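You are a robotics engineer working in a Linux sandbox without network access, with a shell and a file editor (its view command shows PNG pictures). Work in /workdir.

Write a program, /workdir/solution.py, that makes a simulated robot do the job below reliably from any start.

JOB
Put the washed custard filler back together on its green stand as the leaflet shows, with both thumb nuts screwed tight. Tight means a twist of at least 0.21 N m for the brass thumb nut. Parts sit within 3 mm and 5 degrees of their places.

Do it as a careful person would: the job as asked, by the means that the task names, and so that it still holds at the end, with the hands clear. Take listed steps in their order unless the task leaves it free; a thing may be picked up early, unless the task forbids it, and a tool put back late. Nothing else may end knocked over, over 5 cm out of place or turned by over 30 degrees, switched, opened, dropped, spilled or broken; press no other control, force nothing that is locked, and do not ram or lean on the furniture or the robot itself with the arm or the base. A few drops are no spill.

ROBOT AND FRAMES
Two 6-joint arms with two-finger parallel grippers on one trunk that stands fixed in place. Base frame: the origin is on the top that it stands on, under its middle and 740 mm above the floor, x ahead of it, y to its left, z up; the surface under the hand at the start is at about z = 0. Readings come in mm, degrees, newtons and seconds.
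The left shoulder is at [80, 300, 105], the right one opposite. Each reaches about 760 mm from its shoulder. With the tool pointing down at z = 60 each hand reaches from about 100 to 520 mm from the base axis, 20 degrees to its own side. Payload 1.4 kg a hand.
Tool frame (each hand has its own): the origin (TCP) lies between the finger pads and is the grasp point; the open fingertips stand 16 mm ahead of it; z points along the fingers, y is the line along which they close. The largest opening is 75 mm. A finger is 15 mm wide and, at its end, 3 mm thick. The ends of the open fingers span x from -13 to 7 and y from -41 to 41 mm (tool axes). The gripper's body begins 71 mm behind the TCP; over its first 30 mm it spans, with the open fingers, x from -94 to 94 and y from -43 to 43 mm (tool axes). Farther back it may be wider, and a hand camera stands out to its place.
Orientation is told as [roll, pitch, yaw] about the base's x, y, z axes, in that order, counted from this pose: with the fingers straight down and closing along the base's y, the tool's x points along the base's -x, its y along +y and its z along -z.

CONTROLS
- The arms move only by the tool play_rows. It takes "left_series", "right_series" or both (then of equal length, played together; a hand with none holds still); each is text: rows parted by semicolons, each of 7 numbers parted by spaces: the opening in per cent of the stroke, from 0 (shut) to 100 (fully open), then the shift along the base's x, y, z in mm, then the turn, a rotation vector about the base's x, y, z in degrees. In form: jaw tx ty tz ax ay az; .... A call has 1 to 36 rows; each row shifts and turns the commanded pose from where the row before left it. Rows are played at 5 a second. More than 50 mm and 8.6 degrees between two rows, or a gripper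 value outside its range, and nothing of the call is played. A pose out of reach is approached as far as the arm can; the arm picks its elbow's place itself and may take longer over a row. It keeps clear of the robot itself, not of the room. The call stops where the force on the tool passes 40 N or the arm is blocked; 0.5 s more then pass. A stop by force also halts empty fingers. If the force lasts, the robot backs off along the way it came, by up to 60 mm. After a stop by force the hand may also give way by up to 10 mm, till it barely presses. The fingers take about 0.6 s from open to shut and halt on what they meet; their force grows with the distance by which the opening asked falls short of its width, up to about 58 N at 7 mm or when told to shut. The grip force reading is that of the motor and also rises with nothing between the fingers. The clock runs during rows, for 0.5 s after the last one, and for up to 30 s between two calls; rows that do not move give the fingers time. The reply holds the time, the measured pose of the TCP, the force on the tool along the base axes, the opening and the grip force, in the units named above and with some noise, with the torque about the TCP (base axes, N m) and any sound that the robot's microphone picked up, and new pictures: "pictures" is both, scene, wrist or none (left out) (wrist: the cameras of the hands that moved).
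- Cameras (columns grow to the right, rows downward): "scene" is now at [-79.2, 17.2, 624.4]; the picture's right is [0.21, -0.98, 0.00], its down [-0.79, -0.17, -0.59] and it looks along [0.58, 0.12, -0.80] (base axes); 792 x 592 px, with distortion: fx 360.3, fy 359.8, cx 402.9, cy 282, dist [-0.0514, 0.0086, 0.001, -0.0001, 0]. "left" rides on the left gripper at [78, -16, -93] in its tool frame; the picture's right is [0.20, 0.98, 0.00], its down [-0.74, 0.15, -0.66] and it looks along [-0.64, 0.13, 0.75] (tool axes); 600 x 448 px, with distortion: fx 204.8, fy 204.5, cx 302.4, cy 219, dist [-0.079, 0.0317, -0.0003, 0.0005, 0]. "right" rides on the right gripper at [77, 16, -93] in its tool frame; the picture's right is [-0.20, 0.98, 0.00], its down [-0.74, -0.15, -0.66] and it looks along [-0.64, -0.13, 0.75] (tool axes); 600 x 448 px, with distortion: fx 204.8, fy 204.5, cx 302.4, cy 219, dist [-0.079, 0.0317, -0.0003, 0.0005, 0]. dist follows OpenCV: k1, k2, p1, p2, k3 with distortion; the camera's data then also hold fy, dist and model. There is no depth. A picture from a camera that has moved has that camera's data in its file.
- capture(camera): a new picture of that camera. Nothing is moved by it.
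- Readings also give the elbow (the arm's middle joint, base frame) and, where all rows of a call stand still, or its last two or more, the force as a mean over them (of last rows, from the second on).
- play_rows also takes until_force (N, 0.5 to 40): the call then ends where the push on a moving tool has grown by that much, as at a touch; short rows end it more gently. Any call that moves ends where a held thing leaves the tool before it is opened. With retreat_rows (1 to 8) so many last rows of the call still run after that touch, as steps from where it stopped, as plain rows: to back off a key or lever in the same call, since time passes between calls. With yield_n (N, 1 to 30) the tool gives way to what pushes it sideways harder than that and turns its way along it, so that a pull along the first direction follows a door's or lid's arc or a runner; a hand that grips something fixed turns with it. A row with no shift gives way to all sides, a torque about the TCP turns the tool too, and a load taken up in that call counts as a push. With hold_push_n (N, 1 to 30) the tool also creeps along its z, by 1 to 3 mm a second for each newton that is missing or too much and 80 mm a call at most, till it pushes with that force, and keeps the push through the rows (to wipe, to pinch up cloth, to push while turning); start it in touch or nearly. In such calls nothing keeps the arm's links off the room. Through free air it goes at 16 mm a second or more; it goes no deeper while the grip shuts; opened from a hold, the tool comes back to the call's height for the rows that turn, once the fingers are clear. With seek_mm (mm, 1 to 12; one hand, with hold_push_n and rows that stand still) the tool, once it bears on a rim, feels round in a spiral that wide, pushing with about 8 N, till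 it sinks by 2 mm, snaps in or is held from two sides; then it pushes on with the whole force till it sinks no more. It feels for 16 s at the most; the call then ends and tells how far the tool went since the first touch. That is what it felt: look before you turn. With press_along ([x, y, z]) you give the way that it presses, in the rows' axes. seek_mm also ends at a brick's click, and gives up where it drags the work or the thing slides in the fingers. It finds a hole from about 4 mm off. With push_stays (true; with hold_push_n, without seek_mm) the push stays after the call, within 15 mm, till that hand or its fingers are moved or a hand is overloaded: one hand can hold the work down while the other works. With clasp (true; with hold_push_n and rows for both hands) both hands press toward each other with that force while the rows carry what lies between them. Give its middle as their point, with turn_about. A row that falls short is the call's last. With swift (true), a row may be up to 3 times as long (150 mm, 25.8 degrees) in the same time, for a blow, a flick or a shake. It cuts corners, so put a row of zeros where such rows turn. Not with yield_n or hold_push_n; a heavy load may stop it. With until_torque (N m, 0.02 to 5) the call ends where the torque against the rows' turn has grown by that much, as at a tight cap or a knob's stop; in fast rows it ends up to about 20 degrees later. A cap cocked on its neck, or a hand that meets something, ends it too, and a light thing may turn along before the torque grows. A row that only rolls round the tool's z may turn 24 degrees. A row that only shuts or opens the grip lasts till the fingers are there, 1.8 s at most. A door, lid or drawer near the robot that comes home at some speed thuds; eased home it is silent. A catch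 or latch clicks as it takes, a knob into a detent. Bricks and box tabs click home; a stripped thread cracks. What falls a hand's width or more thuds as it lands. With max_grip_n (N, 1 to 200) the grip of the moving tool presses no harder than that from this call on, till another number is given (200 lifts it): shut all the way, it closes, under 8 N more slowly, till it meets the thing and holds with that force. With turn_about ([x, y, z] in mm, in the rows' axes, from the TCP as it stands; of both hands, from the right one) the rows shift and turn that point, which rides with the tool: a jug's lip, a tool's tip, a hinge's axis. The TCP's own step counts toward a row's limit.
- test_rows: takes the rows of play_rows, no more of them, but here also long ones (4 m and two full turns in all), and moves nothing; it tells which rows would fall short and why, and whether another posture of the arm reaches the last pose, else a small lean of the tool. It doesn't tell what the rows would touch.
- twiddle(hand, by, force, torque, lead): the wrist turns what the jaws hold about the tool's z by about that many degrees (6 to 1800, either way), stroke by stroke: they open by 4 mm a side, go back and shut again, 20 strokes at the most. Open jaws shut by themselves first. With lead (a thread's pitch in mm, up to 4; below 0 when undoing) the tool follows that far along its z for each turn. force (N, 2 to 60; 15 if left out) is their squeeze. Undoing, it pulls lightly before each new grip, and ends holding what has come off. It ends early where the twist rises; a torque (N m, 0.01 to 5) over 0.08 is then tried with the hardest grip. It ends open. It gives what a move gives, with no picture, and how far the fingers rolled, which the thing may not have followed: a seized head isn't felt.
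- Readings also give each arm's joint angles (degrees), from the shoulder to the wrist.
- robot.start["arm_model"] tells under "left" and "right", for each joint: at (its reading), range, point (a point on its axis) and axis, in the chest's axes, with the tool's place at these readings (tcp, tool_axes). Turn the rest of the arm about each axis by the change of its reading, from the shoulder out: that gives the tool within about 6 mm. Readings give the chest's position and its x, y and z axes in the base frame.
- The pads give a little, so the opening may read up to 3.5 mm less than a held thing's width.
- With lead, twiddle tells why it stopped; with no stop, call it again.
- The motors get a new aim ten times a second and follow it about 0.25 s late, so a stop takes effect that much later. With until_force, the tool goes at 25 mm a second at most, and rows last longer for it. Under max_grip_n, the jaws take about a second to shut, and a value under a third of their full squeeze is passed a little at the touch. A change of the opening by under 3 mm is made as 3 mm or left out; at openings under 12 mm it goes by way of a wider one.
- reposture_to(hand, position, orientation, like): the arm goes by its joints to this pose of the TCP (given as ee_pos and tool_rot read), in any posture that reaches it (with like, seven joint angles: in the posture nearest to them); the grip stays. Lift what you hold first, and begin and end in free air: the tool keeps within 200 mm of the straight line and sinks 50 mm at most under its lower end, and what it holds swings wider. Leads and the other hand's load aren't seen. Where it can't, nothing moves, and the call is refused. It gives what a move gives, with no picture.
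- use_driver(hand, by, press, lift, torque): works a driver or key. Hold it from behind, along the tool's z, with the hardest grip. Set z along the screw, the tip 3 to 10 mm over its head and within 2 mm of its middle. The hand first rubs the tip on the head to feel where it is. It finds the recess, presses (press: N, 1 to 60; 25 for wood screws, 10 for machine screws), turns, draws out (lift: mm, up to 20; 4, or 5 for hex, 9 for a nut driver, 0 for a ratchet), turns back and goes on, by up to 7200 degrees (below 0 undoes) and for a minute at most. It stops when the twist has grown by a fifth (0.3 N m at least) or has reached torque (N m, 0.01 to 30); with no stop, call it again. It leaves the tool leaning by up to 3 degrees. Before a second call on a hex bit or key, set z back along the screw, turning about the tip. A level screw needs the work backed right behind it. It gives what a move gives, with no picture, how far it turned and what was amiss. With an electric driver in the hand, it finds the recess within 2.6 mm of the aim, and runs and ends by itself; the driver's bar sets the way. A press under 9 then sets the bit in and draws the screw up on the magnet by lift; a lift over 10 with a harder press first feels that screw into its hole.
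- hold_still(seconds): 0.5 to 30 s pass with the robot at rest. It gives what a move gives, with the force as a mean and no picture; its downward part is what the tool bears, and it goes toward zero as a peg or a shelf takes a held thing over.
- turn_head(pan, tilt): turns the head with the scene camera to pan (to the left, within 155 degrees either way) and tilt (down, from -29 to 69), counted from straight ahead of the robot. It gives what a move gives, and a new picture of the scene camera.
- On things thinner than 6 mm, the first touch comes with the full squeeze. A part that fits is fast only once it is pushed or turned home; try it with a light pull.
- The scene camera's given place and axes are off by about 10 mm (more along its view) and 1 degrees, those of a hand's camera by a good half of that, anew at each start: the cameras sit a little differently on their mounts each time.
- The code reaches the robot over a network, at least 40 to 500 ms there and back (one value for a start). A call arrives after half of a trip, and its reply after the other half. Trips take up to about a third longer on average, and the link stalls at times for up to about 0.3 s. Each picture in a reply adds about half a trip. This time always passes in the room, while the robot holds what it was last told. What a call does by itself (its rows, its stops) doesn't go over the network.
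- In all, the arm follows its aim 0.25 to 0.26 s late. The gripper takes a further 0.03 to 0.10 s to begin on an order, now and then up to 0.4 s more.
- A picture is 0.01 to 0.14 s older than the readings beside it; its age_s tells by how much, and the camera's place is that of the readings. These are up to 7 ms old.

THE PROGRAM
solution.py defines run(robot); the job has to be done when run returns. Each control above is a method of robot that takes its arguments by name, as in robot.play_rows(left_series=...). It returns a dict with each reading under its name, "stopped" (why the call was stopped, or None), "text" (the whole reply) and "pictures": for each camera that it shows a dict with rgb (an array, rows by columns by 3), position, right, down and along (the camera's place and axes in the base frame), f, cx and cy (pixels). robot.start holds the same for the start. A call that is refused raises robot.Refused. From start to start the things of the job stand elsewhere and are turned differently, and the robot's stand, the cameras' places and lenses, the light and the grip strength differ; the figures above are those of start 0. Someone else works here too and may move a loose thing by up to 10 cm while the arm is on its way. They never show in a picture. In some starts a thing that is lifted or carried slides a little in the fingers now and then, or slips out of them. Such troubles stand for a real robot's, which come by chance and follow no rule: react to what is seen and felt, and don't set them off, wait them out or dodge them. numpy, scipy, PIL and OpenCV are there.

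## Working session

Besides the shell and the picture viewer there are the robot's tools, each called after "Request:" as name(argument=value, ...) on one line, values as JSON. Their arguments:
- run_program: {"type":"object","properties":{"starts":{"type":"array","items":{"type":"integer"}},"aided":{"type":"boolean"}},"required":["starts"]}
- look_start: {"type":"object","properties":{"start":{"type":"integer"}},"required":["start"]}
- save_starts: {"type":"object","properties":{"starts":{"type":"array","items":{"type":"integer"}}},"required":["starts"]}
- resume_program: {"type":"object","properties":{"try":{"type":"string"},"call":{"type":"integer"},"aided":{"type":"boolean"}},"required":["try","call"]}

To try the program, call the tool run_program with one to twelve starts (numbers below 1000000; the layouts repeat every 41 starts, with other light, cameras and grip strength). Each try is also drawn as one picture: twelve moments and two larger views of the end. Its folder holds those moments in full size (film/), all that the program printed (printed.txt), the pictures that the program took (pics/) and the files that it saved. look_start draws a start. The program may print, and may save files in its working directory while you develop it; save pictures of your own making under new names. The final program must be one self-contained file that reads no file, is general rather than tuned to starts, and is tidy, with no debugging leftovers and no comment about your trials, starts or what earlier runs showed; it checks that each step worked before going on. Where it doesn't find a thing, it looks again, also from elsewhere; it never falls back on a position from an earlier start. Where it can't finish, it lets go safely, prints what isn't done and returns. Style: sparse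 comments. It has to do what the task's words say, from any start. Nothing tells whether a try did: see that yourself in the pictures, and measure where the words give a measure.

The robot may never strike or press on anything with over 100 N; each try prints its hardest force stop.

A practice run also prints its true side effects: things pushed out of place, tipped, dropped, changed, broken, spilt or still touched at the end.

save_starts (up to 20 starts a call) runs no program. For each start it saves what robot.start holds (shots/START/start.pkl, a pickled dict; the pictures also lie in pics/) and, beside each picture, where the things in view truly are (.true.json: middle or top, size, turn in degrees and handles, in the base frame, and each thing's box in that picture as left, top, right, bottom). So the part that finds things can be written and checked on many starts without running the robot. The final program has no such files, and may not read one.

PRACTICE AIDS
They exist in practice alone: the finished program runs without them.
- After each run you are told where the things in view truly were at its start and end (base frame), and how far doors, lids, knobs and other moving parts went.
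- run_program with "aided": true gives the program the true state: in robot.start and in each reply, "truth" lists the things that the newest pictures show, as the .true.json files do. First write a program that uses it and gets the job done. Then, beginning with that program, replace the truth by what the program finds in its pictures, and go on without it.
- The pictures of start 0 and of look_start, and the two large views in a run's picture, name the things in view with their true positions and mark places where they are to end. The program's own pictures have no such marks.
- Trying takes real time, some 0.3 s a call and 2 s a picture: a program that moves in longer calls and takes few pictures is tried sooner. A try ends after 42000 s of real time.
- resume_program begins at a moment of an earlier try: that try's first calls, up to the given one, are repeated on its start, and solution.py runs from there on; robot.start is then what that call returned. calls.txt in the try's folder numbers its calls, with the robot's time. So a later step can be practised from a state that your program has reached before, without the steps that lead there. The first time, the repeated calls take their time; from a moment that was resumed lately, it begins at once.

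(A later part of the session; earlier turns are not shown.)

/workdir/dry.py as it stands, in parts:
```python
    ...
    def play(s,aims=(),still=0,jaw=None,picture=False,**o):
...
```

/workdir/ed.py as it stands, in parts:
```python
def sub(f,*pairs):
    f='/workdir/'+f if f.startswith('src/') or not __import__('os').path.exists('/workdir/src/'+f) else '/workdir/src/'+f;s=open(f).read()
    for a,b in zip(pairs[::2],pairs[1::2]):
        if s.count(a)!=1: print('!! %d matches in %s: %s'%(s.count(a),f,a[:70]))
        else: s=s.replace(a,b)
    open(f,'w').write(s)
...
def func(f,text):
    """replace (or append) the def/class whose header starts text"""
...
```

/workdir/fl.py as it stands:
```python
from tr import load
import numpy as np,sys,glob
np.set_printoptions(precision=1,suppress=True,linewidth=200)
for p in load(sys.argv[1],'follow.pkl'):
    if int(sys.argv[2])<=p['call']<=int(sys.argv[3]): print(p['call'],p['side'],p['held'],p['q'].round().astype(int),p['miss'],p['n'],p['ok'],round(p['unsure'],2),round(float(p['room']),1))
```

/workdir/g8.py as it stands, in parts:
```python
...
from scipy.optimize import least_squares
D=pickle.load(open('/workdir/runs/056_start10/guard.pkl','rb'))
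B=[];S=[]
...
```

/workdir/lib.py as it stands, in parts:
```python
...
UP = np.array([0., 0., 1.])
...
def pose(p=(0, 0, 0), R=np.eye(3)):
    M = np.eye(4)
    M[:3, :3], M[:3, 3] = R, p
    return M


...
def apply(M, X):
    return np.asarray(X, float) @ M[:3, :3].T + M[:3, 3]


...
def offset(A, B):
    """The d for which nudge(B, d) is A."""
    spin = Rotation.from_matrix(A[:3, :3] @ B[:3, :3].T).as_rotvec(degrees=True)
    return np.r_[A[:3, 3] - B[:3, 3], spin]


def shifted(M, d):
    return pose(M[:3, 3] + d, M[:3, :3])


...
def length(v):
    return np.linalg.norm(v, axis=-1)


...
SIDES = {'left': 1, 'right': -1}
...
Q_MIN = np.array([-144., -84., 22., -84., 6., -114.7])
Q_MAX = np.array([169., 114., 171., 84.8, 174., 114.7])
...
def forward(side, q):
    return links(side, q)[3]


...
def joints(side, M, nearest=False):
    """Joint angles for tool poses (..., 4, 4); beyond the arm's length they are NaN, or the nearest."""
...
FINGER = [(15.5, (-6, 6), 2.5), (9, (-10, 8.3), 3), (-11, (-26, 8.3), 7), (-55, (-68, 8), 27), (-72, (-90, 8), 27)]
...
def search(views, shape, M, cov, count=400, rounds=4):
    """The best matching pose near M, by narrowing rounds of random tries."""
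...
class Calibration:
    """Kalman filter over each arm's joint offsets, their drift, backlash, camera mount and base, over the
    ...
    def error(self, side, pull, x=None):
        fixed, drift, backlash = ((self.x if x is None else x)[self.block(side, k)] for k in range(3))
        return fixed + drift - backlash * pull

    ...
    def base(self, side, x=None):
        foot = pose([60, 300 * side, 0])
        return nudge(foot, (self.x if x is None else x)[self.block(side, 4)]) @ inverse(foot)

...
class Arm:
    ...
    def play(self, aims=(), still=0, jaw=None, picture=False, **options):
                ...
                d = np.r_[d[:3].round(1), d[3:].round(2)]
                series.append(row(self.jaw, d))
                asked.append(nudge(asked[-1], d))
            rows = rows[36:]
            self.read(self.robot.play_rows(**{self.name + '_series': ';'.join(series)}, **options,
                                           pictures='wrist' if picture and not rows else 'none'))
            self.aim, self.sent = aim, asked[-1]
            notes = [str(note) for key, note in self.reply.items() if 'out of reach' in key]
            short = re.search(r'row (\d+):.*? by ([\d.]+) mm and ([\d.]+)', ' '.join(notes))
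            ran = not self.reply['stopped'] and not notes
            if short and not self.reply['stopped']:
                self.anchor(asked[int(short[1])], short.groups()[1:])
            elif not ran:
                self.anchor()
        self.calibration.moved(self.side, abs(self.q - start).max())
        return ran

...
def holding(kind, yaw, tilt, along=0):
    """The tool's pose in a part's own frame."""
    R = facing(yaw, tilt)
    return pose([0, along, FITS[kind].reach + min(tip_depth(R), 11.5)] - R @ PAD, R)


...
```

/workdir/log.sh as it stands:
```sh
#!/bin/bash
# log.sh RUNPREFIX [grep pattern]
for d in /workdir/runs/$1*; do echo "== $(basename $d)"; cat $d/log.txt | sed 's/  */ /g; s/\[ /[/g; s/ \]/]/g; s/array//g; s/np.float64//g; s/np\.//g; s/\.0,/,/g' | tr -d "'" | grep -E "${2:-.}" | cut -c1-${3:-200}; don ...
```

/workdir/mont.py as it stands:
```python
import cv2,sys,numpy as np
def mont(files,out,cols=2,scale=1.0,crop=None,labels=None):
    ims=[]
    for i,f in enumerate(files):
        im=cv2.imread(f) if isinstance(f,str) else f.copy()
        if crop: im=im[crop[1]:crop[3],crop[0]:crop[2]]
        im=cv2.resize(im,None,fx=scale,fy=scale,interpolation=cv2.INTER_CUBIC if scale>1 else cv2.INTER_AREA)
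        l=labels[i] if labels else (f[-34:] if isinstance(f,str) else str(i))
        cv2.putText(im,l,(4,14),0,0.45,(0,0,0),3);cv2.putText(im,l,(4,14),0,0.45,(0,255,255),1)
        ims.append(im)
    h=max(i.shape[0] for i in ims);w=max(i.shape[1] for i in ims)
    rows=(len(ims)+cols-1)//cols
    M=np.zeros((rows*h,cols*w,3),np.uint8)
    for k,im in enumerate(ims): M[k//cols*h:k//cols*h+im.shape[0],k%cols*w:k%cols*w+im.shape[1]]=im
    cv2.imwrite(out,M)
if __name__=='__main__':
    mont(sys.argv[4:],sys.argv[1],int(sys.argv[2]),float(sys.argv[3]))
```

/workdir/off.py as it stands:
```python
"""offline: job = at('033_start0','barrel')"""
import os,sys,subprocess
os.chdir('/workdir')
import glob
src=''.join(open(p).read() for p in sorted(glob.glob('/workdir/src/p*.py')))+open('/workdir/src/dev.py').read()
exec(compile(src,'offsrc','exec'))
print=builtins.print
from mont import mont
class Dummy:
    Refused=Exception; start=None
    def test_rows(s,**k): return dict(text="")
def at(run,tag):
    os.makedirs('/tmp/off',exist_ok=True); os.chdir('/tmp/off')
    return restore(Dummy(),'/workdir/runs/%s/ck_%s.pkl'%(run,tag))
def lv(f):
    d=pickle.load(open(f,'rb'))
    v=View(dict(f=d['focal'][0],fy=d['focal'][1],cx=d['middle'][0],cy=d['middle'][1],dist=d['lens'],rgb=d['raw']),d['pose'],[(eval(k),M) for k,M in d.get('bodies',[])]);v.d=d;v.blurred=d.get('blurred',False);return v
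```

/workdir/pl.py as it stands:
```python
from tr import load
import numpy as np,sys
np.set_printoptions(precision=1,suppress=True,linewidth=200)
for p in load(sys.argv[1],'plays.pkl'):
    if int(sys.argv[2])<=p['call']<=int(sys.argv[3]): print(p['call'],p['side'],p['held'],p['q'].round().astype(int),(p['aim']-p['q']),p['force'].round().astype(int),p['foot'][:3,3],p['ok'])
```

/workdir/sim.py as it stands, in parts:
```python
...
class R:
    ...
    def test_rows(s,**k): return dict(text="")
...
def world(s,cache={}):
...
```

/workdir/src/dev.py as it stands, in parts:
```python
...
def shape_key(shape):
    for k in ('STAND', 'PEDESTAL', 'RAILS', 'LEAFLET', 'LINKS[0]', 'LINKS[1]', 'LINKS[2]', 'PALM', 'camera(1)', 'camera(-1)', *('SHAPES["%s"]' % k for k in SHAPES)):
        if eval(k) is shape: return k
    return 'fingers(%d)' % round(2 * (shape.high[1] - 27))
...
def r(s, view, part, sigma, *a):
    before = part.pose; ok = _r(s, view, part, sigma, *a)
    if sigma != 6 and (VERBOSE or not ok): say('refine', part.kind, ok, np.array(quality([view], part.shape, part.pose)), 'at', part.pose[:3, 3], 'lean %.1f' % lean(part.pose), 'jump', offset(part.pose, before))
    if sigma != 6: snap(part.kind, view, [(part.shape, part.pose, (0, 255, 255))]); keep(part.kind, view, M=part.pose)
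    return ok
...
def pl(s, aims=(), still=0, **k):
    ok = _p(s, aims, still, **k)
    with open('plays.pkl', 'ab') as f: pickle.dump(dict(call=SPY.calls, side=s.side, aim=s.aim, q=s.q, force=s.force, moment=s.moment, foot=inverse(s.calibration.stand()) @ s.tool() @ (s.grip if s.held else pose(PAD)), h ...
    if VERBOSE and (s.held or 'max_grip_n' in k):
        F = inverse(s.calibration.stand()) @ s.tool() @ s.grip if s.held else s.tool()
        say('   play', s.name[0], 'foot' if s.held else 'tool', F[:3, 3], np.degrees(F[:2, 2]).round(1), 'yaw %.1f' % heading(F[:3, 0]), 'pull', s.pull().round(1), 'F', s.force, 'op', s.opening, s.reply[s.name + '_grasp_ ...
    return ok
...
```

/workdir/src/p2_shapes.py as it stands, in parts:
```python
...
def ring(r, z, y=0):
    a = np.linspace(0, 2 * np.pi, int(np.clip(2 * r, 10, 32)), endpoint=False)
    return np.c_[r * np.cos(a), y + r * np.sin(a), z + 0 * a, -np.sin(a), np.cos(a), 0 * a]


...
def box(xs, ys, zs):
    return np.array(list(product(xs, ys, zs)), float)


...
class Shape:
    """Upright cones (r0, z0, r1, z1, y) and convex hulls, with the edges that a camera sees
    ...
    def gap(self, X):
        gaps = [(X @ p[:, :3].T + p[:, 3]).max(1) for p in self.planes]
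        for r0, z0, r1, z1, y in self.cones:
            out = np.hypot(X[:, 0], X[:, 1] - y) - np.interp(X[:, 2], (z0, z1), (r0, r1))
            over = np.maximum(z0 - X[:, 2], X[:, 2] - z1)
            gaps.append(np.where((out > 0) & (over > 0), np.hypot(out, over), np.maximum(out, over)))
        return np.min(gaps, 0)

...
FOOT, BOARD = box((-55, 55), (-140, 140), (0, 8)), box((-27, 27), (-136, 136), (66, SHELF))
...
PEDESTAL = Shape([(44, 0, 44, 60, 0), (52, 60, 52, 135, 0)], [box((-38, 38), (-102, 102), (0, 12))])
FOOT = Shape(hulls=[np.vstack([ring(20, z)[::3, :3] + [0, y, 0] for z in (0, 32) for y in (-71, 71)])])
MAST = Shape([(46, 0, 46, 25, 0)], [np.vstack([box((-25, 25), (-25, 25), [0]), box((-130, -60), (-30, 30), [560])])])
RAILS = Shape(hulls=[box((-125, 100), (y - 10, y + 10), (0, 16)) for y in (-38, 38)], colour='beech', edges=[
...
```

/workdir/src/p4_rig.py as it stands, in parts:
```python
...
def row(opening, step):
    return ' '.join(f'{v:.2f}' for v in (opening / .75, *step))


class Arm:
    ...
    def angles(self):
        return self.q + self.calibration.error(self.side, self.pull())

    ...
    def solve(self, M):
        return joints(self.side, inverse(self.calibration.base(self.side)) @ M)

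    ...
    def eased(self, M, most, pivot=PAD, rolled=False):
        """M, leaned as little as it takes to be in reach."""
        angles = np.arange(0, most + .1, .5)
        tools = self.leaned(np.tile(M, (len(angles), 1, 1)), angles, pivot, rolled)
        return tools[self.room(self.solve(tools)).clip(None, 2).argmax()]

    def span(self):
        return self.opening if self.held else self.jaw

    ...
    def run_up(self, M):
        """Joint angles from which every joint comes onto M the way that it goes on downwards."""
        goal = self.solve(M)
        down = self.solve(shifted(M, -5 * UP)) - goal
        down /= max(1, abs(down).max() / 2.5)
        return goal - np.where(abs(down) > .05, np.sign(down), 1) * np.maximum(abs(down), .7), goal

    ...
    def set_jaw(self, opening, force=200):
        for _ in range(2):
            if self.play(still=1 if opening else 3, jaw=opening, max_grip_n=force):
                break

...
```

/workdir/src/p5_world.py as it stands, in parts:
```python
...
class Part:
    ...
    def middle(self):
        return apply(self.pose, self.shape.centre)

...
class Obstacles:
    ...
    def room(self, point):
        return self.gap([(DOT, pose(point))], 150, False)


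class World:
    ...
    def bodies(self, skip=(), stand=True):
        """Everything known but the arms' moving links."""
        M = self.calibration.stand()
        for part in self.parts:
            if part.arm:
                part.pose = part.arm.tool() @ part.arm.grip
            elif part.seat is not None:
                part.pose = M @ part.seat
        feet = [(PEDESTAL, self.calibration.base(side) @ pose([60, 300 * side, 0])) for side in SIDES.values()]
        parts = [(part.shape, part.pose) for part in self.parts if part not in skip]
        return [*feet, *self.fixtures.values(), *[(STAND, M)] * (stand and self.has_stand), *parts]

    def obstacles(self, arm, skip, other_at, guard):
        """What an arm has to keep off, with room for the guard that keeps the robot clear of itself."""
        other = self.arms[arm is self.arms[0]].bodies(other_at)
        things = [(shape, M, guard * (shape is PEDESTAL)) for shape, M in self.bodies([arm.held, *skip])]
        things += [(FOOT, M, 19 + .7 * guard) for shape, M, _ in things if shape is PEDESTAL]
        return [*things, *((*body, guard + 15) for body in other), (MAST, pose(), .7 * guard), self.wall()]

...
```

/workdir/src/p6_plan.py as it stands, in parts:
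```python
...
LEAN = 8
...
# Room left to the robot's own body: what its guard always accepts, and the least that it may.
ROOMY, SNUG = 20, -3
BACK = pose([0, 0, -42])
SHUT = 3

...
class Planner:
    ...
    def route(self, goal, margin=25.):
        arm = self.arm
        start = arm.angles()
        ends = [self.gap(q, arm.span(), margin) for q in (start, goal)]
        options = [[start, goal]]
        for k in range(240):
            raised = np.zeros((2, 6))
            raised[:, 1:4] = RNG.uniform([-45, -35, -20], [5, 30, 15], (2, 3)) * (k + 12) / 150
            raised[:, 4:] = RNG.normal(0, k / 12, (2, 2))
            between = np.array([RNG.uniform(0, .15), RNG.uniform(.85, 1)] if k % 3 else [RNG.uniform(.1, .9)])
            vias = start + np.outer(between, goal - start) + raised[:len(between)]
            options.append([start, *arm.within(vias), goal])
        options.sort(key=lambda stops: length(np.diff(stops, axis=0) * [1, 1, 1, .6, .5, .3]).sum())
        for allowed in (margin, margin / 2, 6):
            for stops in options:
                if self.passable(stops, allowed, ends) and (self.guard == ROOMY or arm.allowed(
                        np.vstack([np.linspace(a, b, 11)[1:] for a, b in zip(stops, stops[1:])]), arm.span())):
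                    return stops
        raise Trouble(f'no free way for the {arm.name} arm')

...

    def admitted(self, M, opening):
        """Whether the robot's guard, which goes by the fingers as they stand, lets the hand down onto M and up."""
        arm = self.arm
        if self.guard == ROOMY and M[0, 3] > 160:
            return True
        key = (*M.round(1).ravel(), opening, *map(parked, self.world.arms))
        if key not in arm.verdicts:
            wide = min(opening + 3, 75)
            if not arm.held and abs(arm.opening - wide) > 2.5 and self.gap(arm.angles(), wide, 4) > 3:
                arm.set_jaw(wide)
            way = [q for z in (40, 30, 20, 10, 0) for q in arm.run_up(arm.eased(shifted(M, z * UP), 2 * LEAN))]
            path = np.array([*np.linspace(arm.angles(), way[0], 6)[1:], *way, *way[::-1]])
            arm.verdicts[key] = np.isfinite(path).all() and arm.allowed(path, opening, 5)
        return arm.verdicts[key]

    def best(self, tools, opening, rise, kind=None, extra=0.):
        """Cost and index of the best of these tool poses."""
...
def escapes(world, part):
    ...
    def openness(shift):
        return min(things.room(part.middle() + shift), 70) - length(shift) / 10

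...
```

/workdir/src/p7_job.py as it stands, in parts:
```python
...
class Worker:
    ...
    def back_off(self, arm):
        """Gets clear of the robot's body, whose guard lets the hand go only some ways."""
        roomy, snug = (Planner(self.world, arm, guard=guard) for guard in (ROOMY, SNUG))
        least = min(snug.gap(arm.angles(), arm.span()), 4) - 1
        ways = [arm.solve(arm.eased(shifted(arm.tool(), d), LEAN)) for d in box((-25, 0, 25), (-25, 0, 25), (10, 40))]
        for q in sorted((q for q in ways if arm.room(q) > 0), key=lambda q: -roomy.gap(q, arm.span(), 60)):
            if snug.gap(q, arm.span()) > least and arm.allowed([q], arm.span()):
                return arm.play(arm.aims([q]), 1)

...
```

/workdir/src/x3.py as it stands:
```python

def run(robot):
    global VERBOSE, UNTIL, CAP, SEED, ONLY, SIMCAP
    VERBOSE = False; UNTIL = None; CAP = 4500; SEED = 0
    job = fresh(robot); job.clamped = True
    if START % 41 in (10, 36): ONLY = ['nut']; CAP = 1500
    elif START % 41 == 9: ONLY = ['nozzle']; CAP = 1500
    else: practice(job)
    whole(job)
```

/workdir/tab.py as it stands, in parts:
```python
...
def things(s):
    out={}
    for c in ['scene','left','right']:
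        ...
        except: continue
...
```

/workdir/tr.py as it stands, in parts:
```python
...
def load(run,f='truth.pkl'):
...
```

```bash
cd /workdir && ./log.sh 068 "pick|>>|shove|relay|!!|adopt|back_off|doubt|examine" 125 | grep -v "Not done" | sed 's/hand out of reach, approached as far as the arm can//' | awk '{k=$0; sub(/^\[[^]]*\]/,"",k); if (k==p) n++; else {if (n) print "   x" n+1; n=0; print}; p=k}' | head -130
```

```text
== 068_start174
[21 133s p15] examine (barrel, [554, 663, 32.0], 0, 1.6)
[30 147s p17] doubt (nut, [160, 443, 9.0], reject)
[30 147s p17] >> the nut is not where it was
[32 149s p18] adopt nut [143. 527. 9.] lean 0 match 1.16
[33 156s p19] examine (nut, [145, 526, 8.0], 0, 1.4)
[51 183s p21] pick (nut, left, [143, 527, -0.0], 17)
[206 284s p26] >> the nut is not in the fingers
[210 289s p27] doubt (nut, [44, 172, 9.0], let_go)
[210 289s p27] adopt nut [1. 185. 9.] lean 0 match 1.04
[212 300s p28] examine (nut, [5, 184, 8.0], 1, 1.3)
[243 330s p30] pick (nut, left, [4, 185, 1.0], -12)
== 068_start214
[17 114s p13] examine (nut, [439, 41, 8.0], 0, 1.3)
[96 173s p16] pick (nozzle, right, [492, -70, -0.0], 17)
[105 201s p20] doubt (nozzle, [317, -124, 25.0], verify)
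[105 201s p20] >> the nozzle is not in its place
[107 204s p21] adopt nozzle [501. -321. 26.] lean 0 match 1.11
[108 215s p22] doubt (nozzle, [501, -321, 26.0], reject)
[108 215s p22] examine (nozzle, [317, -124, 25.0], 0, 1.1)
[154 340s p29] adopt nozzle [334. 332. 58.] lean 80 match 1.03
[163 369s p31] pick (nozzle, left, [159, 383, 1.0], -12)
[173 404s p34] doubt (nozzle, [334, 332, 4.0], reject)
[173 404s p34] examine (nozzle, [317, -124, 25.0], 0, 1.0)
[192 460s p36] pick (nozzle, right, [27, 170, 3.0], 17)
[201 491s p40] doubt (nozzle, [317, -48, 25.0], verify)
[201 491s p40] >> the nozzle is not in its place
[215 650s p51] adopt nozzle [486. 21. 12.] lean 80 match 1.19
[216 664s p52] doubt (nozzle, [486, 21, 12.0], reject)
[216 664s p52] examine (nozzle, [317, -48, 25.0], 0, 1.2)
[224 762s p58] adopt nozzle [307. -363. 13.] lean 80 match 1.20
[224 762s p58] adopt nozzle [308. -283. 6.] lean 94 match 1.18
[225 776s p59] examine (nozzle, [301, -365, 11.0], 82, 1.1)
[226 783s p60] doubt (nozzle, [308, -283, 6.0], reject)
[226 783s p60] examine (nozzle, [317, -48, 25.0], 0, 1.2)
[236 801s p61] >> the nozzle cannot be taken as planned
[245 831s p63] shove (True, nozzle, [330, -353, 15.0])
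[246 839s p64] >> the nozzle cannot be taken as planned
   x3
[265 908s p67] relay (plate, False, [347, -358, 19.0], 0)
[268 919s p68] >> the nozzle cannot be taken as planned
[279 955s p71] shove (True, nozzle, [305, -375, 25.0])
[280 963s p72] >> the nozzle cannot be taken as planned
[287 997s p73] adopt nozzle [306. -337. 57.] lean 88 match 1.15
[290 1014s p73] >> the nozzle cannot be taken as planned
[292 1023s p74] examine (nozzle, [299, -306, 27.0], 111, 1.0)
[297 1047s p76] >> the nozzle cannot be taken as planned
   x2
[306 1087s p81] doubt (nozzle, [271, -222, 5.0], reject)
[306 1087s p81] >> the nozzle is not where it was
[311 1112s p83] adopt nozzle [285. -43. 109.] lean 0 match 1.46
[312 1128s p84] examine (nozzle, [325, -53, 97.0], 77, 1.1)
[325 1184s p88] !! play_rows stopped in row 4 (left hand): the held thing left the tool; the commanded pose is now the measur
[325 1184s p88] >> the nozzle is not in the fingers
[329 1191s p89] doubt (nozzle, [330, -57, 2.0], let_go)
[331 1212s p90] adopt nozzle [286. -43. 109.] lean 0 match 1.48
[332 1229s p91] examine (nozzle, [325, -43, 97.0], 78, 1.1)
[339 1257s p95] doubt (nozzle, [331, -25, 7.0], reject)
[339 1257s p95] >> the nozzle is not where it was
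[341 1263s p96] adopt nozzle [324. -72. 93.] lean 88 match 1.44
[342 1285s p97] doubt (nozzle, [324, -72, 1.0], reject)
[342 1285s p97] examine (nozzle, [331, -25, 7.0], 73, 1.4)
 self.seek(lambda: not any(part.doubted for part in world.parts), 7)
== 068_start215
[17 122s p13] doubt (barrel, [309, -71, 23.0], reject)
[17 122s p13] examine (barrel, [309, -71, 23.0], 87, 1.1)
[21 167s p16] examine (barrel, [559, 667, 35.0], 1, 1.4)
[45 201s p18] pick (nut, left, [157, 449, 0.0], 17)
[257 345s p23] >> the nut is not in the fingers
[261 351s p24] doubt (nut, [32, 180, 13.0], let_go)
[261 351s p24] adopt nut [32. 184. 9.] lean 0 match 1.05
[263 360s p25] examine (nut, [33, 185, 8.0], 1, 1.3)
[361 461s p28] shove (True, nut, [-51, 229, 8.0])
[363 464s p29] examine (nut, [-32, 239, 8.0], 0, 1.3)
[377 490s p32] pick (nut, left, [-31, 241, -0.0], -22)
== 068_start256
[17 113s p13] doubt (barrel, [397, 441, -2.0], reject)
[17 113s p13] examine (barrel, [397, 441, 68.0], 93, 1.0)
[18 126s p14] examine (barrel, [551, 665, 34.0], 0, 1.5)
[40 155s p16] pick (nut, left, [158, 444, 1.0], 17)
[199 266s p21] >> the nut is not in the fingers
[203 272s p22] doubt (nut, [43, 173, 11.0], let_go)
[203 272s p22] adopt nut [37. 174. 15.] lean 91 match 1.12
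[205 282s p23] examine (nut, [39, 175, 14.0], 91, 1.1)
[243 339s p26] !! play_rows None {left : "row 24 (row 24: the arm would me
[244 341s p26] shove (True, nut, [-42, 204, 15.0])
[246 345s p27] doubt (nut, [-42, 204, 15.0], reject)
[246 345s p27] examine (nut, [37, 174, 15.0], 91, 1.1)
[246 345s p27] adopt nut [30. 187. 14.] lean 91 match 1.13
[247 357s p28] examine (nut, [29, 189, 14.0], 90, 1.3)
[283 424s p31] shove (True, nut, [-56, 233, 14.0])
[284 433s p32] doubt (nut, [-56, 233, 14.0], reject)
[284 433s p32] examine (nut, [29, 186, 14.0], 89, 1.3)
[289 457s p35] adopt nut [22. 198. 15.] lean 90 match 1.04
[290 469s p36] examine (nut, [21, 197, 14.0], 89, 1.2)
[403 566s p39] !! play_rows None {left : "row 7 (row 7: the arm would meet
[404 568s p39] shove (True, nut, [12, 212, 14.0])
[406 576s p40] examine (nut, [19, 198, 14.0], 88, 1.3)
[469 655s p42] shove (True, nut, [-60, 288, 14.0])
[471 659s p43] doubt (nut, [-60, 288, 14.0], reject)
[471 659s p43] examine (nut, [18, 198, 14.0], 89, 1.2)
[471 659s p43] adopt nut [-16. 259. 14.] lean 90 match 1.21
[472 662s p44] examine (nut, [-15, 259, 14.0], 90, 1.3)
[523 710s p45] >> the nut cannot be taken as planned
[603 788s p48] pick (nut, left, [-7, 261, 14.0], 54C)
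[613 815s p51] relay (nut, True, [300, 25, 14.0], 90)
[614 821s p52] examine (nut, [300, 22, 14.0], 90, 1.3)
[622 844s p54] pick (nut, left, [307, 22, 13.0], -50)
== 068_start282
[37 132s p14] pick (nut, left, [166, 74, -1.0], 17)
[71 174s p18] >> the nut cannot be taken as planned
[278 248s p21] !! play_rows None {right : "row 1 (row 1: the arm would mee
[278 248s p21] >> the right hand has met something
[281 250s p21] back_off True
[591 348s p23] !! play_rows None {right : "row 1 (row 1: the arm would mee
[591 348s p23] pick (nut, right, [75, 174, 2.0], 48C)
[591 348s p23] >> no place to put the nut down
[594 350s p23] back_off True
[594 350s p23] >> no place to put the nut down
   x3
[601 360s p24] doubt (nut, [99, 145, 10.0], let_go)
[601 360s p24] adopt nut [101. 147. 10.] lean 0 match 1.13
[603 373s p25] examine (nut, [105, 145, 8.0], 0, 1.4)
[637 416s p28] pick (nut, right, [103, 145, -1.0], 24)
```

```bash
cd /workdir && python pl.py 068_start174 195 208; python fl.py 068_start174 195 208; python pl.py 068_start215 250 258; python pl.py 068_start256 192 200; ls runs/068_start174/pics | sed -n 24,34p | tr '\n' ' '; ls runs/068_start174/o | tr '\n' ' '; cat pn.py
```

```text
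199 1 None [ 83  -8 131  74  69 -40] [-0.1  0.9  0.6 -0.9  0.4 -0.2] [0 1 1] [-315.5  -61.9   51.8] True
200 1 None [ 84  -7 133  71  70 -38] [ 0.3  1.2  0.4 -0.5  0.6  0.3] [1 0 0] [-317.4  -61.5   39.8] True
201 1 None [ 84  -6 133  71  69 -39] [ 0.6  0.9  0.4 -0.6  0.7  0.8] [1 1 1] [-316.1  -62.7   38.9] True
202 1 None [ 85  -4 135  67  70 -38] [ 0.4  0.9  0.6 -1.3 -1.1  0.5] [1 0 1] [-314.2  -62.6   23. ] True
203 1 None [ 85  -4 136  65  69 -38] [ 0.1  1.2  0.6 -0.9  0.8  0. ] [ 0 -1  2] [-319.4  -65.2   17.5] True
204 1 None [ 84  -4 136  65  69 -39] [ 0.4  1.3  0.6 -1.2  1.2  0.3] [1 0 5] [-317.7  -64.3   17.1] True
205 1 None [ 84  -4 136  65  69 -39] [ 0.4  1.4  0.8 -1.4  1.5  0.3] [0 0 5] [-317.8  -65.9   17.4] True
206 1 None [ 84  -4 136  64  70 -38] [ 0.3  1.   0.3 -0.3  0.6 -0.3] [0 0 1] [-315.8  -65.5   13.1] True
207 1 nut [ 84  -4 136  64  70 -38] [ 0.1  0.3  0.3  0.1  0.3 -0.4] [ 1  0 -1] [-314.7  -62.5    0.2] True
208 1 nut [ 84  -4 136  64  70 -38] [ 0.1  0.3  0.3  0.1  0.3 -0.4] [0 0 1] [-314.7  -62.5    0.2] True
199 1 None [ 83  -8 131  74  69 -40] [ 1.7  3.4  1.1  0.5 -0.1 -0.3] 5 True 0.06 11.5
200 1 None [ 84  -7 133  71  70 -38] [-0.3  3.   0.7  0.3 -0.3  0.3] 9 True 0.06 14.4
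201 1 None [ 84  -6 133  71  69 -39] [ 0.9  1.8 -0.2  0.4  0.2  0. ] 8 True 0.06 14.4
202 1 None [ 85  -4 135  67  70 -38] [ 2.5  2.6  1.4  0.9 -1.2 -0.4] 4 True 0.06 18.9
203 1 None [ 85  -4 136  65  69 -38] [-2.6  0.3  1.9  0.2  0.   0.1] 9 True 0.05 20.5
204 1 None [ 84  -4 136  65  69 -39] [-0.8  1.2  1.5  0.2  0.6  0.4] 8 True 0.05 20.5
205 1 None [ 84  -4 136  65  69 -39] [-1.  -0.4  1.8 -0.   0.4  0.3] 8 True 0.05 20.5
250 1 None [ 83  -8 131  74  69 -39] [-0.2  0.9  0.4 -0.6  0.4  0.3] [0 0 0] [-316.8  -61.2   50.7] True
251 1 None [ 84  -7 133  71  70 -38] [ 0.2  0.7  0.5 -0.3  0.5  0.5] [0 0 2] [-317.3  -62.2   38.2] True
252 1 None [ 84  -7 133  71  69 -38] [ 0.5  0.7  0.6 -0.3  0.8  0.6] [0 0 1] [-317.8  -64.    39.1] True
253 1 None [ 85  -4 135  66  71 -38] [ 0.1  0.4  0.7 -0.6 -0.5  0.2] [0 0 1] [-314.5  -64.    20.6] True
254 1 None [ 84  -4 136  65  69 -38] [ 0.7  0.7  0.7 -0.9  1.3  0.6] [0 0 4] [-318.7  -64.7   16.5] True
255 1 None [ 85  -4 136  65  69 -38] [ 0.3  0.9  0.9 -1.1  1.3  0.6] [ 0 -1  4] [-319.4  -65.4   16.5] True
256 1 None [ 84  -4 136  65  69 -38] [ 0.3  1.   0.9 -1.5  1.3  0.2] [0 0 5] [-318.2  -64.4   16.5] True
257 1 None [ 84  -4 135  66  68 -37] [ 0.4  1.   1.4 -3.   2.3 -0.2] [ 0 -3 11] [-322.6  -61.3   21.3] True
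258 1 nut [ 84  -4 135  67  68 -37] [ 0.2  0.3  0.5 -0.4  0.7 -0.2] [ 1 -2  5] [-324.1  -56.8    4.3] True
194 1 None [ 83  -8 131  74  69 -39] [-0.2  1.   0.6 -0.7  0.4 -0.5] [-1  0  1] [-314.3  -62.4   51.9] True
195 1 None [ 84  -7 132  71  70 -38] [ 0.5  0.7  0.4 -0.4  0.4  0.6] [0 0 1] [-314.3  -61.8   39.1] True
196 1 None [ 85  -6 132  71  70 -38] [ 0.3  0.7  0.6 -0.6  0.4  0.6] [0 0 1] [-316.   -63.3   39.9] True
197 1 None [ 84  -6 134  68  70 -38] [-0.4  1.6  1.5 -2.3 -1.  -0.9] [ 1 -1  8] [-315.4  -63.7   30.5] True
198 1 None [ 84  -4 136  65  70 -38] [ 0.3  1.   0.3 -0.2  0.4  0.6] [0 0 2] [-315.1  -65.2   16.6] True
199 1 None [ 84  -4 136  64  70 -38] [ 0.3  0.5  0.4 -0.1  0.1  0.4] [1 0 1] [-314.5  -65.3   15.7] True
200 1 nut [ 84  -4 136  64  70 -38] [0.2 0.3 0.4 0.1 0.1 0.4] [0 0 1] [-313.5  -61.8    2.3] True
020_right.png 022_right.json 022_right.png 025_right.json 025_right.png 028_scene.json 028_scene.png 029_scene.json 029_scene.png 030_scene.json 030_scene.png 000_stand.jpg 001_scan.jpg 001_stand.jpg 002_scan.jpg 002_stand.jpg 003_scan.jpg 003_stand.jpg 004_scan.jpg 004_stand.jpg 005_scan.jpg 005_stand.jpg 006_scan.jpg 006_stand.jpg 007_scan.jpg 007_stand.jpg 008_scan.jpg 008_stand.jpg 009_scan.jpg 009_stand.jpg 010_scan.jpg 010_stand.jpg 011_scan.jpg 011_stand.jpg 012_scan.jpg 012_stand.jpg 013_scan.jpg 014_scan.jpg 015_barrel.jpg 016_nut.jpg 017_nut.jpg 018_scan.jpg 019_nut.jpg 019_stand.jpg 020_nut.jpg 021_nut.jpg 022_held.jpg 022_stand.jpg 023_seat.jpg 023_stand.jpg 024_nut.jpg 026_nut.jpg 027_scan.jpg 028_nut.jpg 028_stand.jpg 029_nut.jpg 030_nut.jpg 031_held.jpg 031_stand.jpg 032_seat.jpg 032_stand.jpg """pn.py RUN x0 x1 y0 y1 scale p...: montage of the run's p-th pictures"""
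import cv2,glob,numpy as np,sys
F=[f for f in sorted(glob.glob('/workdir/runs/%s/pics/*.png'%sys.argv[1]),key=lambda f:int(f.split('/')[-1].split('_')[0])) if '/000_' not in f]
x0,x1,y0,y1=map(int,sys.argv[2:6]);k=float(sys.argv[6])
cv2.imwrite('/tmp/m.png',np.hstack([cv2.resize(cv2.resize(cv2.imread(F[int(p)-1]),(600,448))[y0:y1,x0:x1],None,fx=k,fy=k,interpolation=cv2.INTER_AREA if k<1 else cv2.INTER_CUBIC) for p in sys.argv[7:]]))
```

```bash
cd /workdir && python mont.py /tmp/m.png 2 0.8 runs/068_start174/o/024_nut.jpg runs/068_start174/o/026_nut.jpg runs/068_start174/o/028_nut.jpg runs/068_start256/o/023_nut.jpg
```

```text
(no output)
```

View /tmp/m.png

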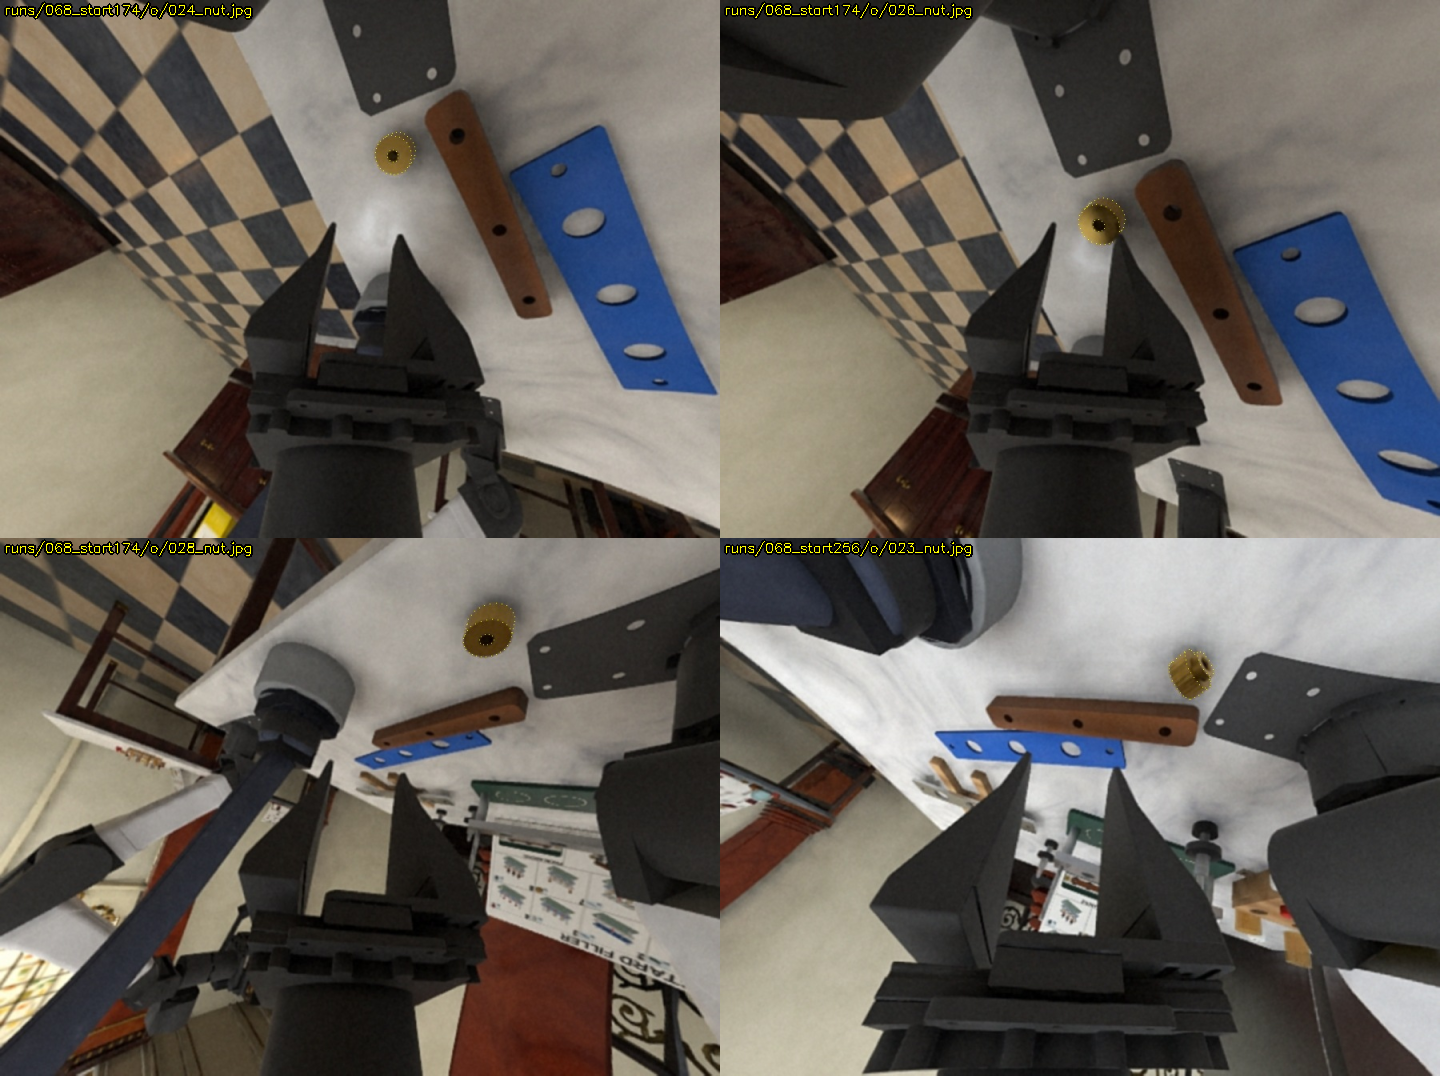

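```bash
cd /workdir && ls runs/*_start10/ck_*.pkl | tail -3; cat > /tmp/a.py <<'E'
from off import *
import re,glob
from tr import load
from scipy.optimize import least_squares
def cal(f):
    c=Calibration();c.__dict__.update(pickle.load(open(f,'rb'))['cal']);return c
C10=cal('/workdir/runs/055_start10/ck_plate.pkl');C174=cal('/workdir/runs/066_start174/ck_nut.pkl')
def true(c,side,M): return c.base(side)@forward(side,joints(side,M,True)+c.error(side,0))
D=pickle.load(open('/workdir/runs/056_start10/guard.pkl','rb'))
B=[];S=[];OP=[];G=[]
for t in D:
    m=re.search(r'row (\d+)',t['text']);r=int(m.group(1)) if m else 0
    if r>5:
        B.append(true(C10,t['side'],shifted(forward(t['side'],t['way'][r-1]),[0,-2,0])));S.append((t['side'],t['x'],t['tilt'],t['yaw']));OP.append(75);G.append(t['side'])
for l in open('/workdir/runs/067_start174/log.txt'):
    w=l.split(']')[1].split()
    if w[0]!=w[1]: continue
    for e in w[3:]:
        a,b=e.split(':')
        if b[0].isdigit():
            B.append(true(C174,1,pose([60,float(b),int(a)] if w[2]=='z' else [int(a),float(b),0])@holding('nut',0 if w[2]=='z' else int(w[2]),-10)));OP.append(max(int(w[0]),4));S.append((w[0],w[2],a));G.append(2)
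G=np.array(G)
def dense(o):
    P=[]
    for s in(-1,1):
        for (z0,x0,t0),(z1,x1,t1) in zip(FINGER,FINGER[1:]):
            for u in np.linspace(0,1,int(abs(z1-z0)/1.5)):
                z=z0+u*(z1-z0);x=np.add(x0,u*np.subtract(x1,x0));t=t0+u*(t1-t0)
                P+=[[xx,s*(o/2+tt),z] for xx in np.linspace(*x,9) for tt in(0,t/2,t)]
    return np.array(P)
X=np.array([apply(M,dense(o)) for M,o in zip(B,OP)])
def cyl(p,X):
    a=length(X[...,:2]-p[:2])-p[2];b=X[...,2]-p[3];return np.where((a>0)&(b>0),np.hypot(a,b),np.maximum(a,b)).min(1)
for g in (1,),(-1,),(2,),(1,-1,2):
    k=np.isin(G,g);r=least_squares(lambda p:cyl(p,X[k]),[60,225,40,58.],loss='cauchy',f_scale=1);e=cyl(r.x,X[k])
    print(g,r.x.round(1),np.percentile(e,[1,10,30,50,70,80,90]).round(1))
for run,call,op in ('068_start174',205,40),('068_start174',206,4),('068_start215',256,40),('068_start215',257,28),('068_start256',197,40),('068_start256',198,40),('068_start282',277,40),('068_start282',590,28),('066_start174',5928,28),('066_start174',2878,4),('066_start174',4452,37):
    c=cal('/workdir/runs/%s/ck_nut.pkl'%run);p=[p for p in load(run,'plays.pkl') if p['call']==call][0];s=p['side']
    print(run,call,[cyl(r.x,apply(c.base(s)@forward(s,q+c.error(s,0)),dense(op))[None]).round(1) for q in (p['q'],p['aim'])],p['force'])
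E
./py /tmp/a.py
```

```text
runs/057_start10/ck_ready.pkl
runs/058_start10/ck_nut.pkl
runs/058_start10/ck_ready.pkl
(1,) [ 49.1 249.4  63.1  57.8] [-10.8  -4.6  -1.8   0.    2.3   3.9   5.4]
(-1,) [ 71.1 225.1  46.8  64. ] [-6.9 -3.1 -1.  -0.   1.1  2.2  3.6]
(2,) [ 61.4 232.8  45.   54.9] [-5.7 -1.5 -0.4  0.1  0.8  1.7  4.4]
(1, -1, 2) [ 57.5 238.4  50.9  59.4] [-6.8 -2.8 -0.7  2.6  8.5 11.4 14.5]
068_start174 205 [array([7.7]), array([4.1])] [-0.4 -0.4  5.4]
068_start174 206 [array([10.1]), array([7.9])] [0.4 0.1 1.1]
068_start215 256 [array([6.5]), array([3.2])] [-0.5  0.   4.7]
068_start215 257 [array([6.4]), array([3.5])] [-0.4 -3.  10.6]
068_start256 197 [array([6.8]), array([7.1])] [ 1.1 -0.9  8.1]
068_start256 198 [array([7.6]), array([5.2])] [-0.4  0.1  2.2]
068_start282 277 [array([10.8]), array([10.6])] [ 0.6 -0.1  1.3]
068_start282 590 [array([8.9]), array([12.7])] [ 1.5 -1.   2.2]
066_start174 5928 [array([8.3]), array([3.7])] [ 0.5 -0.4  2.1]
066_start174 2878 [array([14.6]), array([13.5])] [2.7 1.6 2.6]
066_start174 4452 [array([1.9]), array([3.9])] [-0.1  2.2 -0.8]
```

```bash
cd /workdir && sed -i 's/^def true(c,side,M): return .*/def true(c,side,M): return M/; s/\[0,-2,0\]/[0,-float(re.search(r"by ([\\d.]+) mm",t["text"])[1])+3,0]/' /tmp/a.py && sed -i 's/for g in (1,),(-1,),(2,),(1,-1,2):/for g in (1,),(-1,),(1,-1,2),(2,):/; s/c.base(s)@forward(s,q+c.error(s,0))/forward(s,q)/' /tmp/a.py && ./py /tmp/a.py; python pl.py 068_start282 274 279;  python pl.py 068_start282 587 592; python pl.py 066_start174 2876 2880; grep -h "row 1 " runs/068_start282/log.txt | cut -c90-220
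```

```text
(1,) [ 59.8 229.1  43.7  58.4] [-8.7 -2.5 -0.6 -0.1  0.4  0.8  1.8]
(-1,) [ 56.5 226.6  44.8  59.3] [-10.4  -1.6  -0.7  -0.1   1.2   1.9   3.2]
(1, -1, 2) [ 58.3 231.4  46.4  58.5] [-8.7 -4.4 -1.6 -0.2  2.2  3.5  5.1]
(2,) [ 51.2 240.   51.8  60.1] [-4.9 -3.1 -1.1 -0.2  0.8  1.1  3.4]
068_start174 205 [array([4.7]), array([1.2])] [-0.4 -0.4  5.4]
068_start174 206 [array([5.7]), array([3.4])] [0.4 0.1 1.1]
068_start215 256 [array([3.]), array([-0.2])] [-0.5  0.   4.7]
068_start215 257 [array([2.6]), array([-0.1])] [-0.4 -3.  10.6]
068_start256 197 [array([2.6]), array([3.])] [ 1.1 -0.9  8.1]
068_start256 198 [array([3.5]), array([1.1])] [-0.4  0.1  2.2]
068_start282 277 [array([11.2]), array([11.1])] [ 0.6 -0.1  1.3]
068_start282 590 [array([10.3]), array([13.8])] [ 1.5 -1.   2.2]
066_start174 5928 [array([4.8]), array([0.3])] [ 0.5 -0.4  2.1]
066_start174 2878 [array([7.9]), array([6.7])] [2.7 1.6 2.6]
066_start174 4452 [array([-1.7]), array([0.5])] [-0.1  2.2 -0.8]
274 -1 None [ 85  23  96  26  78 -13] [-0.2  0.8  1.1 -1.5 -0.5 -0.4] [ 0 -1  2] [-288.5   65.6   51.4] True
275 -1 None [ 86  24  98  23  80 -12] [ 0.6  0.8  1.  -1.1  0.9  0.7] [0 0 2] [-290.4   66.4   37.2] True
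276 -1 None [ 86  24  98  23  80 -12] [ 0.5  1.   1.  -1.1  0.7  0.9] [0 0 1] [-293.1   67.1   39.3] True
277 -1 None [ 86  25 102  19  79 -12] [-0.   0.8  0.9 -1.2 -0.7  0.8] [1 0 1] [-294.5   63.9   14.7] True
278 -1 None [ 86  25 102  18  79 -12] [-0.4 -1.4 -0.8 -0.5 -0.6 -0.7] [ 0  0 -1] [-294.2   65.4   15.5] False
279 -1 None [ 85  25 102  18  79 -12] [-0.1 -0.9 -0.4 -0.3 -0.3 -0.2] [0 2 0] [-292.4   66.8   17.5] True
587 -1 None [ 88  17 123 -11  82 -29] [ 0.7  1.2  0.9 -1.3  0.7  0.8] [ 2 -3  5] [-288.8   63.    18.7] True
588 -1 None [ 88  17 123 -11  82 -30] [ 0.7  1.2  1.1 -1.6  0.5  1. ] [ 0 -5  8] [-289.9   63.4   18.7] True
589 -1 None [ 88  17 123 -11  82 -29] [ 0.8  1.1  1.3 -1.5  0.7  0.7] [ 1 -5  8] [-290.4   64.4   18.6] True
590 -1 None [ 88  17 123 -12  82 -29] [ 0.6  0.9  0.9 -0.4  0.6  0.7] [ 2 -1  2] [-292.5   65.8   17.6] True
591 -1 nut [ 88  17 123 -12  82 -29] [-0.1 -1.9 -0.5 -0.3  0.  -0.1] [ 1  0 -2] [-293.8   67.     2.4] False
592 -1 nut [ 88  17 123 -11  82 -29] [-0.1 -0.8 -0.4 -0.6 -0.1 -0.1] [ 0 -2 -1] [-293.7   66.     2.4] True
2876 1 None [101  -8 138  61 104  23] [ 0.6  1.8  0.8 -1.2  0.6  0.7] [2 2 2] [-290.5  -68.8   18.8] True
2877 1 None [100  -8 137  62 104  23] [ 1.   2.1  0.9 -2.   0.5  0.7] [3 1 3] [-289.   -67.6   19.7] True
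2878 1 None [100  -8 137  62 103  22] [ 1.3  2.8  1.3 -2.4  1.1  0.8] [3 2 3] [-291.2  -69.8   20.5] True
2879 1 None [100  -8 137  62 103  22] [-0.1  0.6 -0.3  0.2 -0.2 -0.2] [3 2 2] [-292.1  -70.1   19.9] False
2880 1 None [101 -11 134  68 103  22] [-0.9 -1.4 -2.2  2.1 -0.2 -0.6] [ 0  1 -1] [-292.3  -67.    41.8] True
can': "row 1 (row 1: the arm would meet the robot's body; short by 6.0 mm and 1.0 degrees)"}
can': "row 1 (row 1: the arm would meet the robot's body; short by 5.0 mm and 0.0 degrees)"}
```

```bash
cd /workdir && grep -n "clear" src/p2_shapes.py src/p3_vision.py | head; grep -n "PEDESTAL" src/p*.py sim.py t7.py why.py | cut -c1-170; cat > /tmp/e.py <<'E'
from ed import *
sub('p2_shapes.py', "FOOT = Shape(hulls=[np.vstack([ring(20, z)[::3, :3] + [0, y, 0] for z in (0, 32) for y in (-71, 71)])])\n",
 "# The room that an arm's foot takes up, which is more than is seen of it.\nFOOT = Shape(hulls=[np.vstack([ring(41, z)[::2, :3] + [0, y, 0] for z in (0, 62) for y in (-71, 71)])], clear=True)\n")
sub('p5_world.py', """        things += [(FOOT, M, 19 + .7 * guard) for shape, M, _ in things if shape is PEDESTAL]
""", "", "guard * (shape is PEDESTAL))", "guard * (shape in (PEDESTAL, FOOT)))",
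"[(PEDESTAL, self.calibration.base(side) @ pose([60, 300 * side, 0])) for side in SIDES.values()]",
"[(shape, pose([60, 300 * side, 0])) for shape in (PEDESTAL, FOOT) for side in SIDES.values()]")
func('p4_rig.py', '''
    def allowed(self, path, first=0, poses=()):
        """Whether the robot's guard would let the joints follow a path, from that step of it on, and the tool
        then stand at these poses. It goes by the fingers as they are now."""
        aims = [*self.aims(path), *(self.solve(M) - self.calibration.error(self.side, 0) for M in poses)]
        if not np.isfinite(aims).all():
            return False
        stops = [self.sent, *(forward(self.side, aim) for aim in np.clip(aims, Q_MIN, Q_MAX))]
        series = ';'.join(row(self.jaw, offset(b, a)) for a, b in zip(stops, stops[1:]))
        short = re.search(r'fall short: row ([\\d, ]+)', self.robot.test_rows(**{self.name + '_series': series})['text'])
        return not short or int(short[1].split(',')[-1]) <= first
''')
func('p6_plan.py', '''
    def admitted(self, M, opening):
        """Whether the robot's guard lets the hand down onto M, with some play."""
        arm = self.arm
        if self.guard == ROOMY and M[0, 3] > 160:
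            return True
        key = (*M.round(1).ravel(), opening, *map(parked, self.world.arms))
        if key not in arm.verdicts:
            if not arm.held and abs(arm.opening - opening) > 3 and self.gap(arm.angles(), opening, 4) > 3:
                arm.set_jaw(opening)
            way = [q for z in (40, 30, 20, 10, 0) for q in arm.run_up(arm.eased(shifted(M, z * UP), 2 * LEAN))]
            around = [shifted(M, d) for d in box((-PLAY, PLAY), (-PLAY, PLAY), (0, 15))]
            path = np.array([*np.linspace(arm.angles(), way[0], 6)[1:], *way])
            arm.verdicts[key] = np.isfinite(path).all() and arm.allowed(path, 5, around)
        return arm.verdicts[key]
''')
sub('p6_plan.py', "ROOMY, SNUG = 20, -3\n", "ROOMY, SNUG = 20, -3\nPLAY = 3\n",
 "for a, b in zip(stops, stops[1:])]), arm.span())):", "for a, b in zip(stops, stops[1:])]))):",
 "return min(things.room(part.middle() + shift), 70) - length(shift) / 10", "X = part.middle() + shift\n        return min(things.room(X), 70) - length(shift) / 10 + min(X[0], 60) / 2")
sub('p7_job.py', "arm.allowed([q], arm.span())", "arm.allowed([q])")
sub('dev.py', "'PEDESTAL', ", "'PEDESTAL', 'FOOT', ")
E
./py /tmp/e.py; grep -n "allowed(" src/*.py sim.py | cut -c1-120; sed -i 's/ONLY = \[.nozzle.\]; CAP = 1500/UNTIL = "nozzle"; CAP = 1500/' src/x3.py; python build.py dev.py x3.py && python lint.py && python dry.py 10 36 9
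```

```text
src/p2_shapes.py:46:    def __init__(self, cones=(), hulls=(), edges=(), colour=None, painted=None, marks=(), clear=False, step=8):
src/p2_shapes.py:50:        self.colour, self.painted, self.clear = colour, painted or self, clear
src/p2_shapes.py:103:        return curves if self.clear else curves[~self.hides(curves[:, :3], eye)]
src/p2_shapes.py:179:    return Shape(hulls=[np.vstack(ends)], edges=[line(a, b, 2.5) for a, b in zip(*ends)], clear=True)
src/p2_shapes.py:194:    hulls=[np.vstack([box((0, 190), (-212, 212), [0]), box((152, 162), (-212, 212), [264])])], clear=True,
src/p3_vision.py:99:        """Edge direction as a doubled angle, of length near 1 on a clear edge."""
src/p2_shapes.py:187:PEDESTAL = Shape([(44, 0, 44, 60, 0), (52, 60, 52, 135, 0)], [box((-38, 38), (-102, 102), (0, 12))])
src/p5_world.py:122:        feet = [(PEDESTAL, self.calibration.base(side) @ pose([60, 300 * side, 0])) for side in SIDES.values()]
src/p5_world.py:129:        things = [(shape, M, guard * (shape is PEDESTAL)) for shape, M in self.bodies([arm.held, *skip])]
src/p5_world.py:130:        things += [(FOOT, M, 19 + .7 * guard) for shape, M, _ in things if shape is PEDESTAL]
src/p6_plan.py:77:        tall = [body for body in bodies if body[0].high[2] > PEDESTAL.high[2] or body[1][2, 3] > 60]
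why.py:7:            if n=='upper' and o[0] is PEDESTAL: continue
src/p4_rig.py:231:    def allowed(self, path, first=0, poses=()):
src/p6_plan.py:116:                if self.passable(stops, allowed, ends) and (self.guard == ROOMY or arm.allowed(
src/p6_plan.py:177:            arm.verdicts[key] = np.isfinite(path).all() and arm.allowed(path, 5, around)
src/p7_job.py:65:            if snug.gap(q, arm.span()) > least and arm.allowed([q]):
unused globals set()
attrs never set ['cost', 'simplices', 'width', 'OPEN', 'start', 'SLACK', 'search', 'STIFFNESS', 'Refused', 'turn_head', 'DRIFT', 'STAND', 'entry', 'play_rows', 'test_rows', 'SAG', 'FRICTION', 'catch', 'equations', 'CENTRES', 'SCENE', 'groups']
attrs never read ['force']
long lines 0
10 c1  16s
36 c1 pickS-bar bar:R q36(38/44) 22s
9 c1  19s
```

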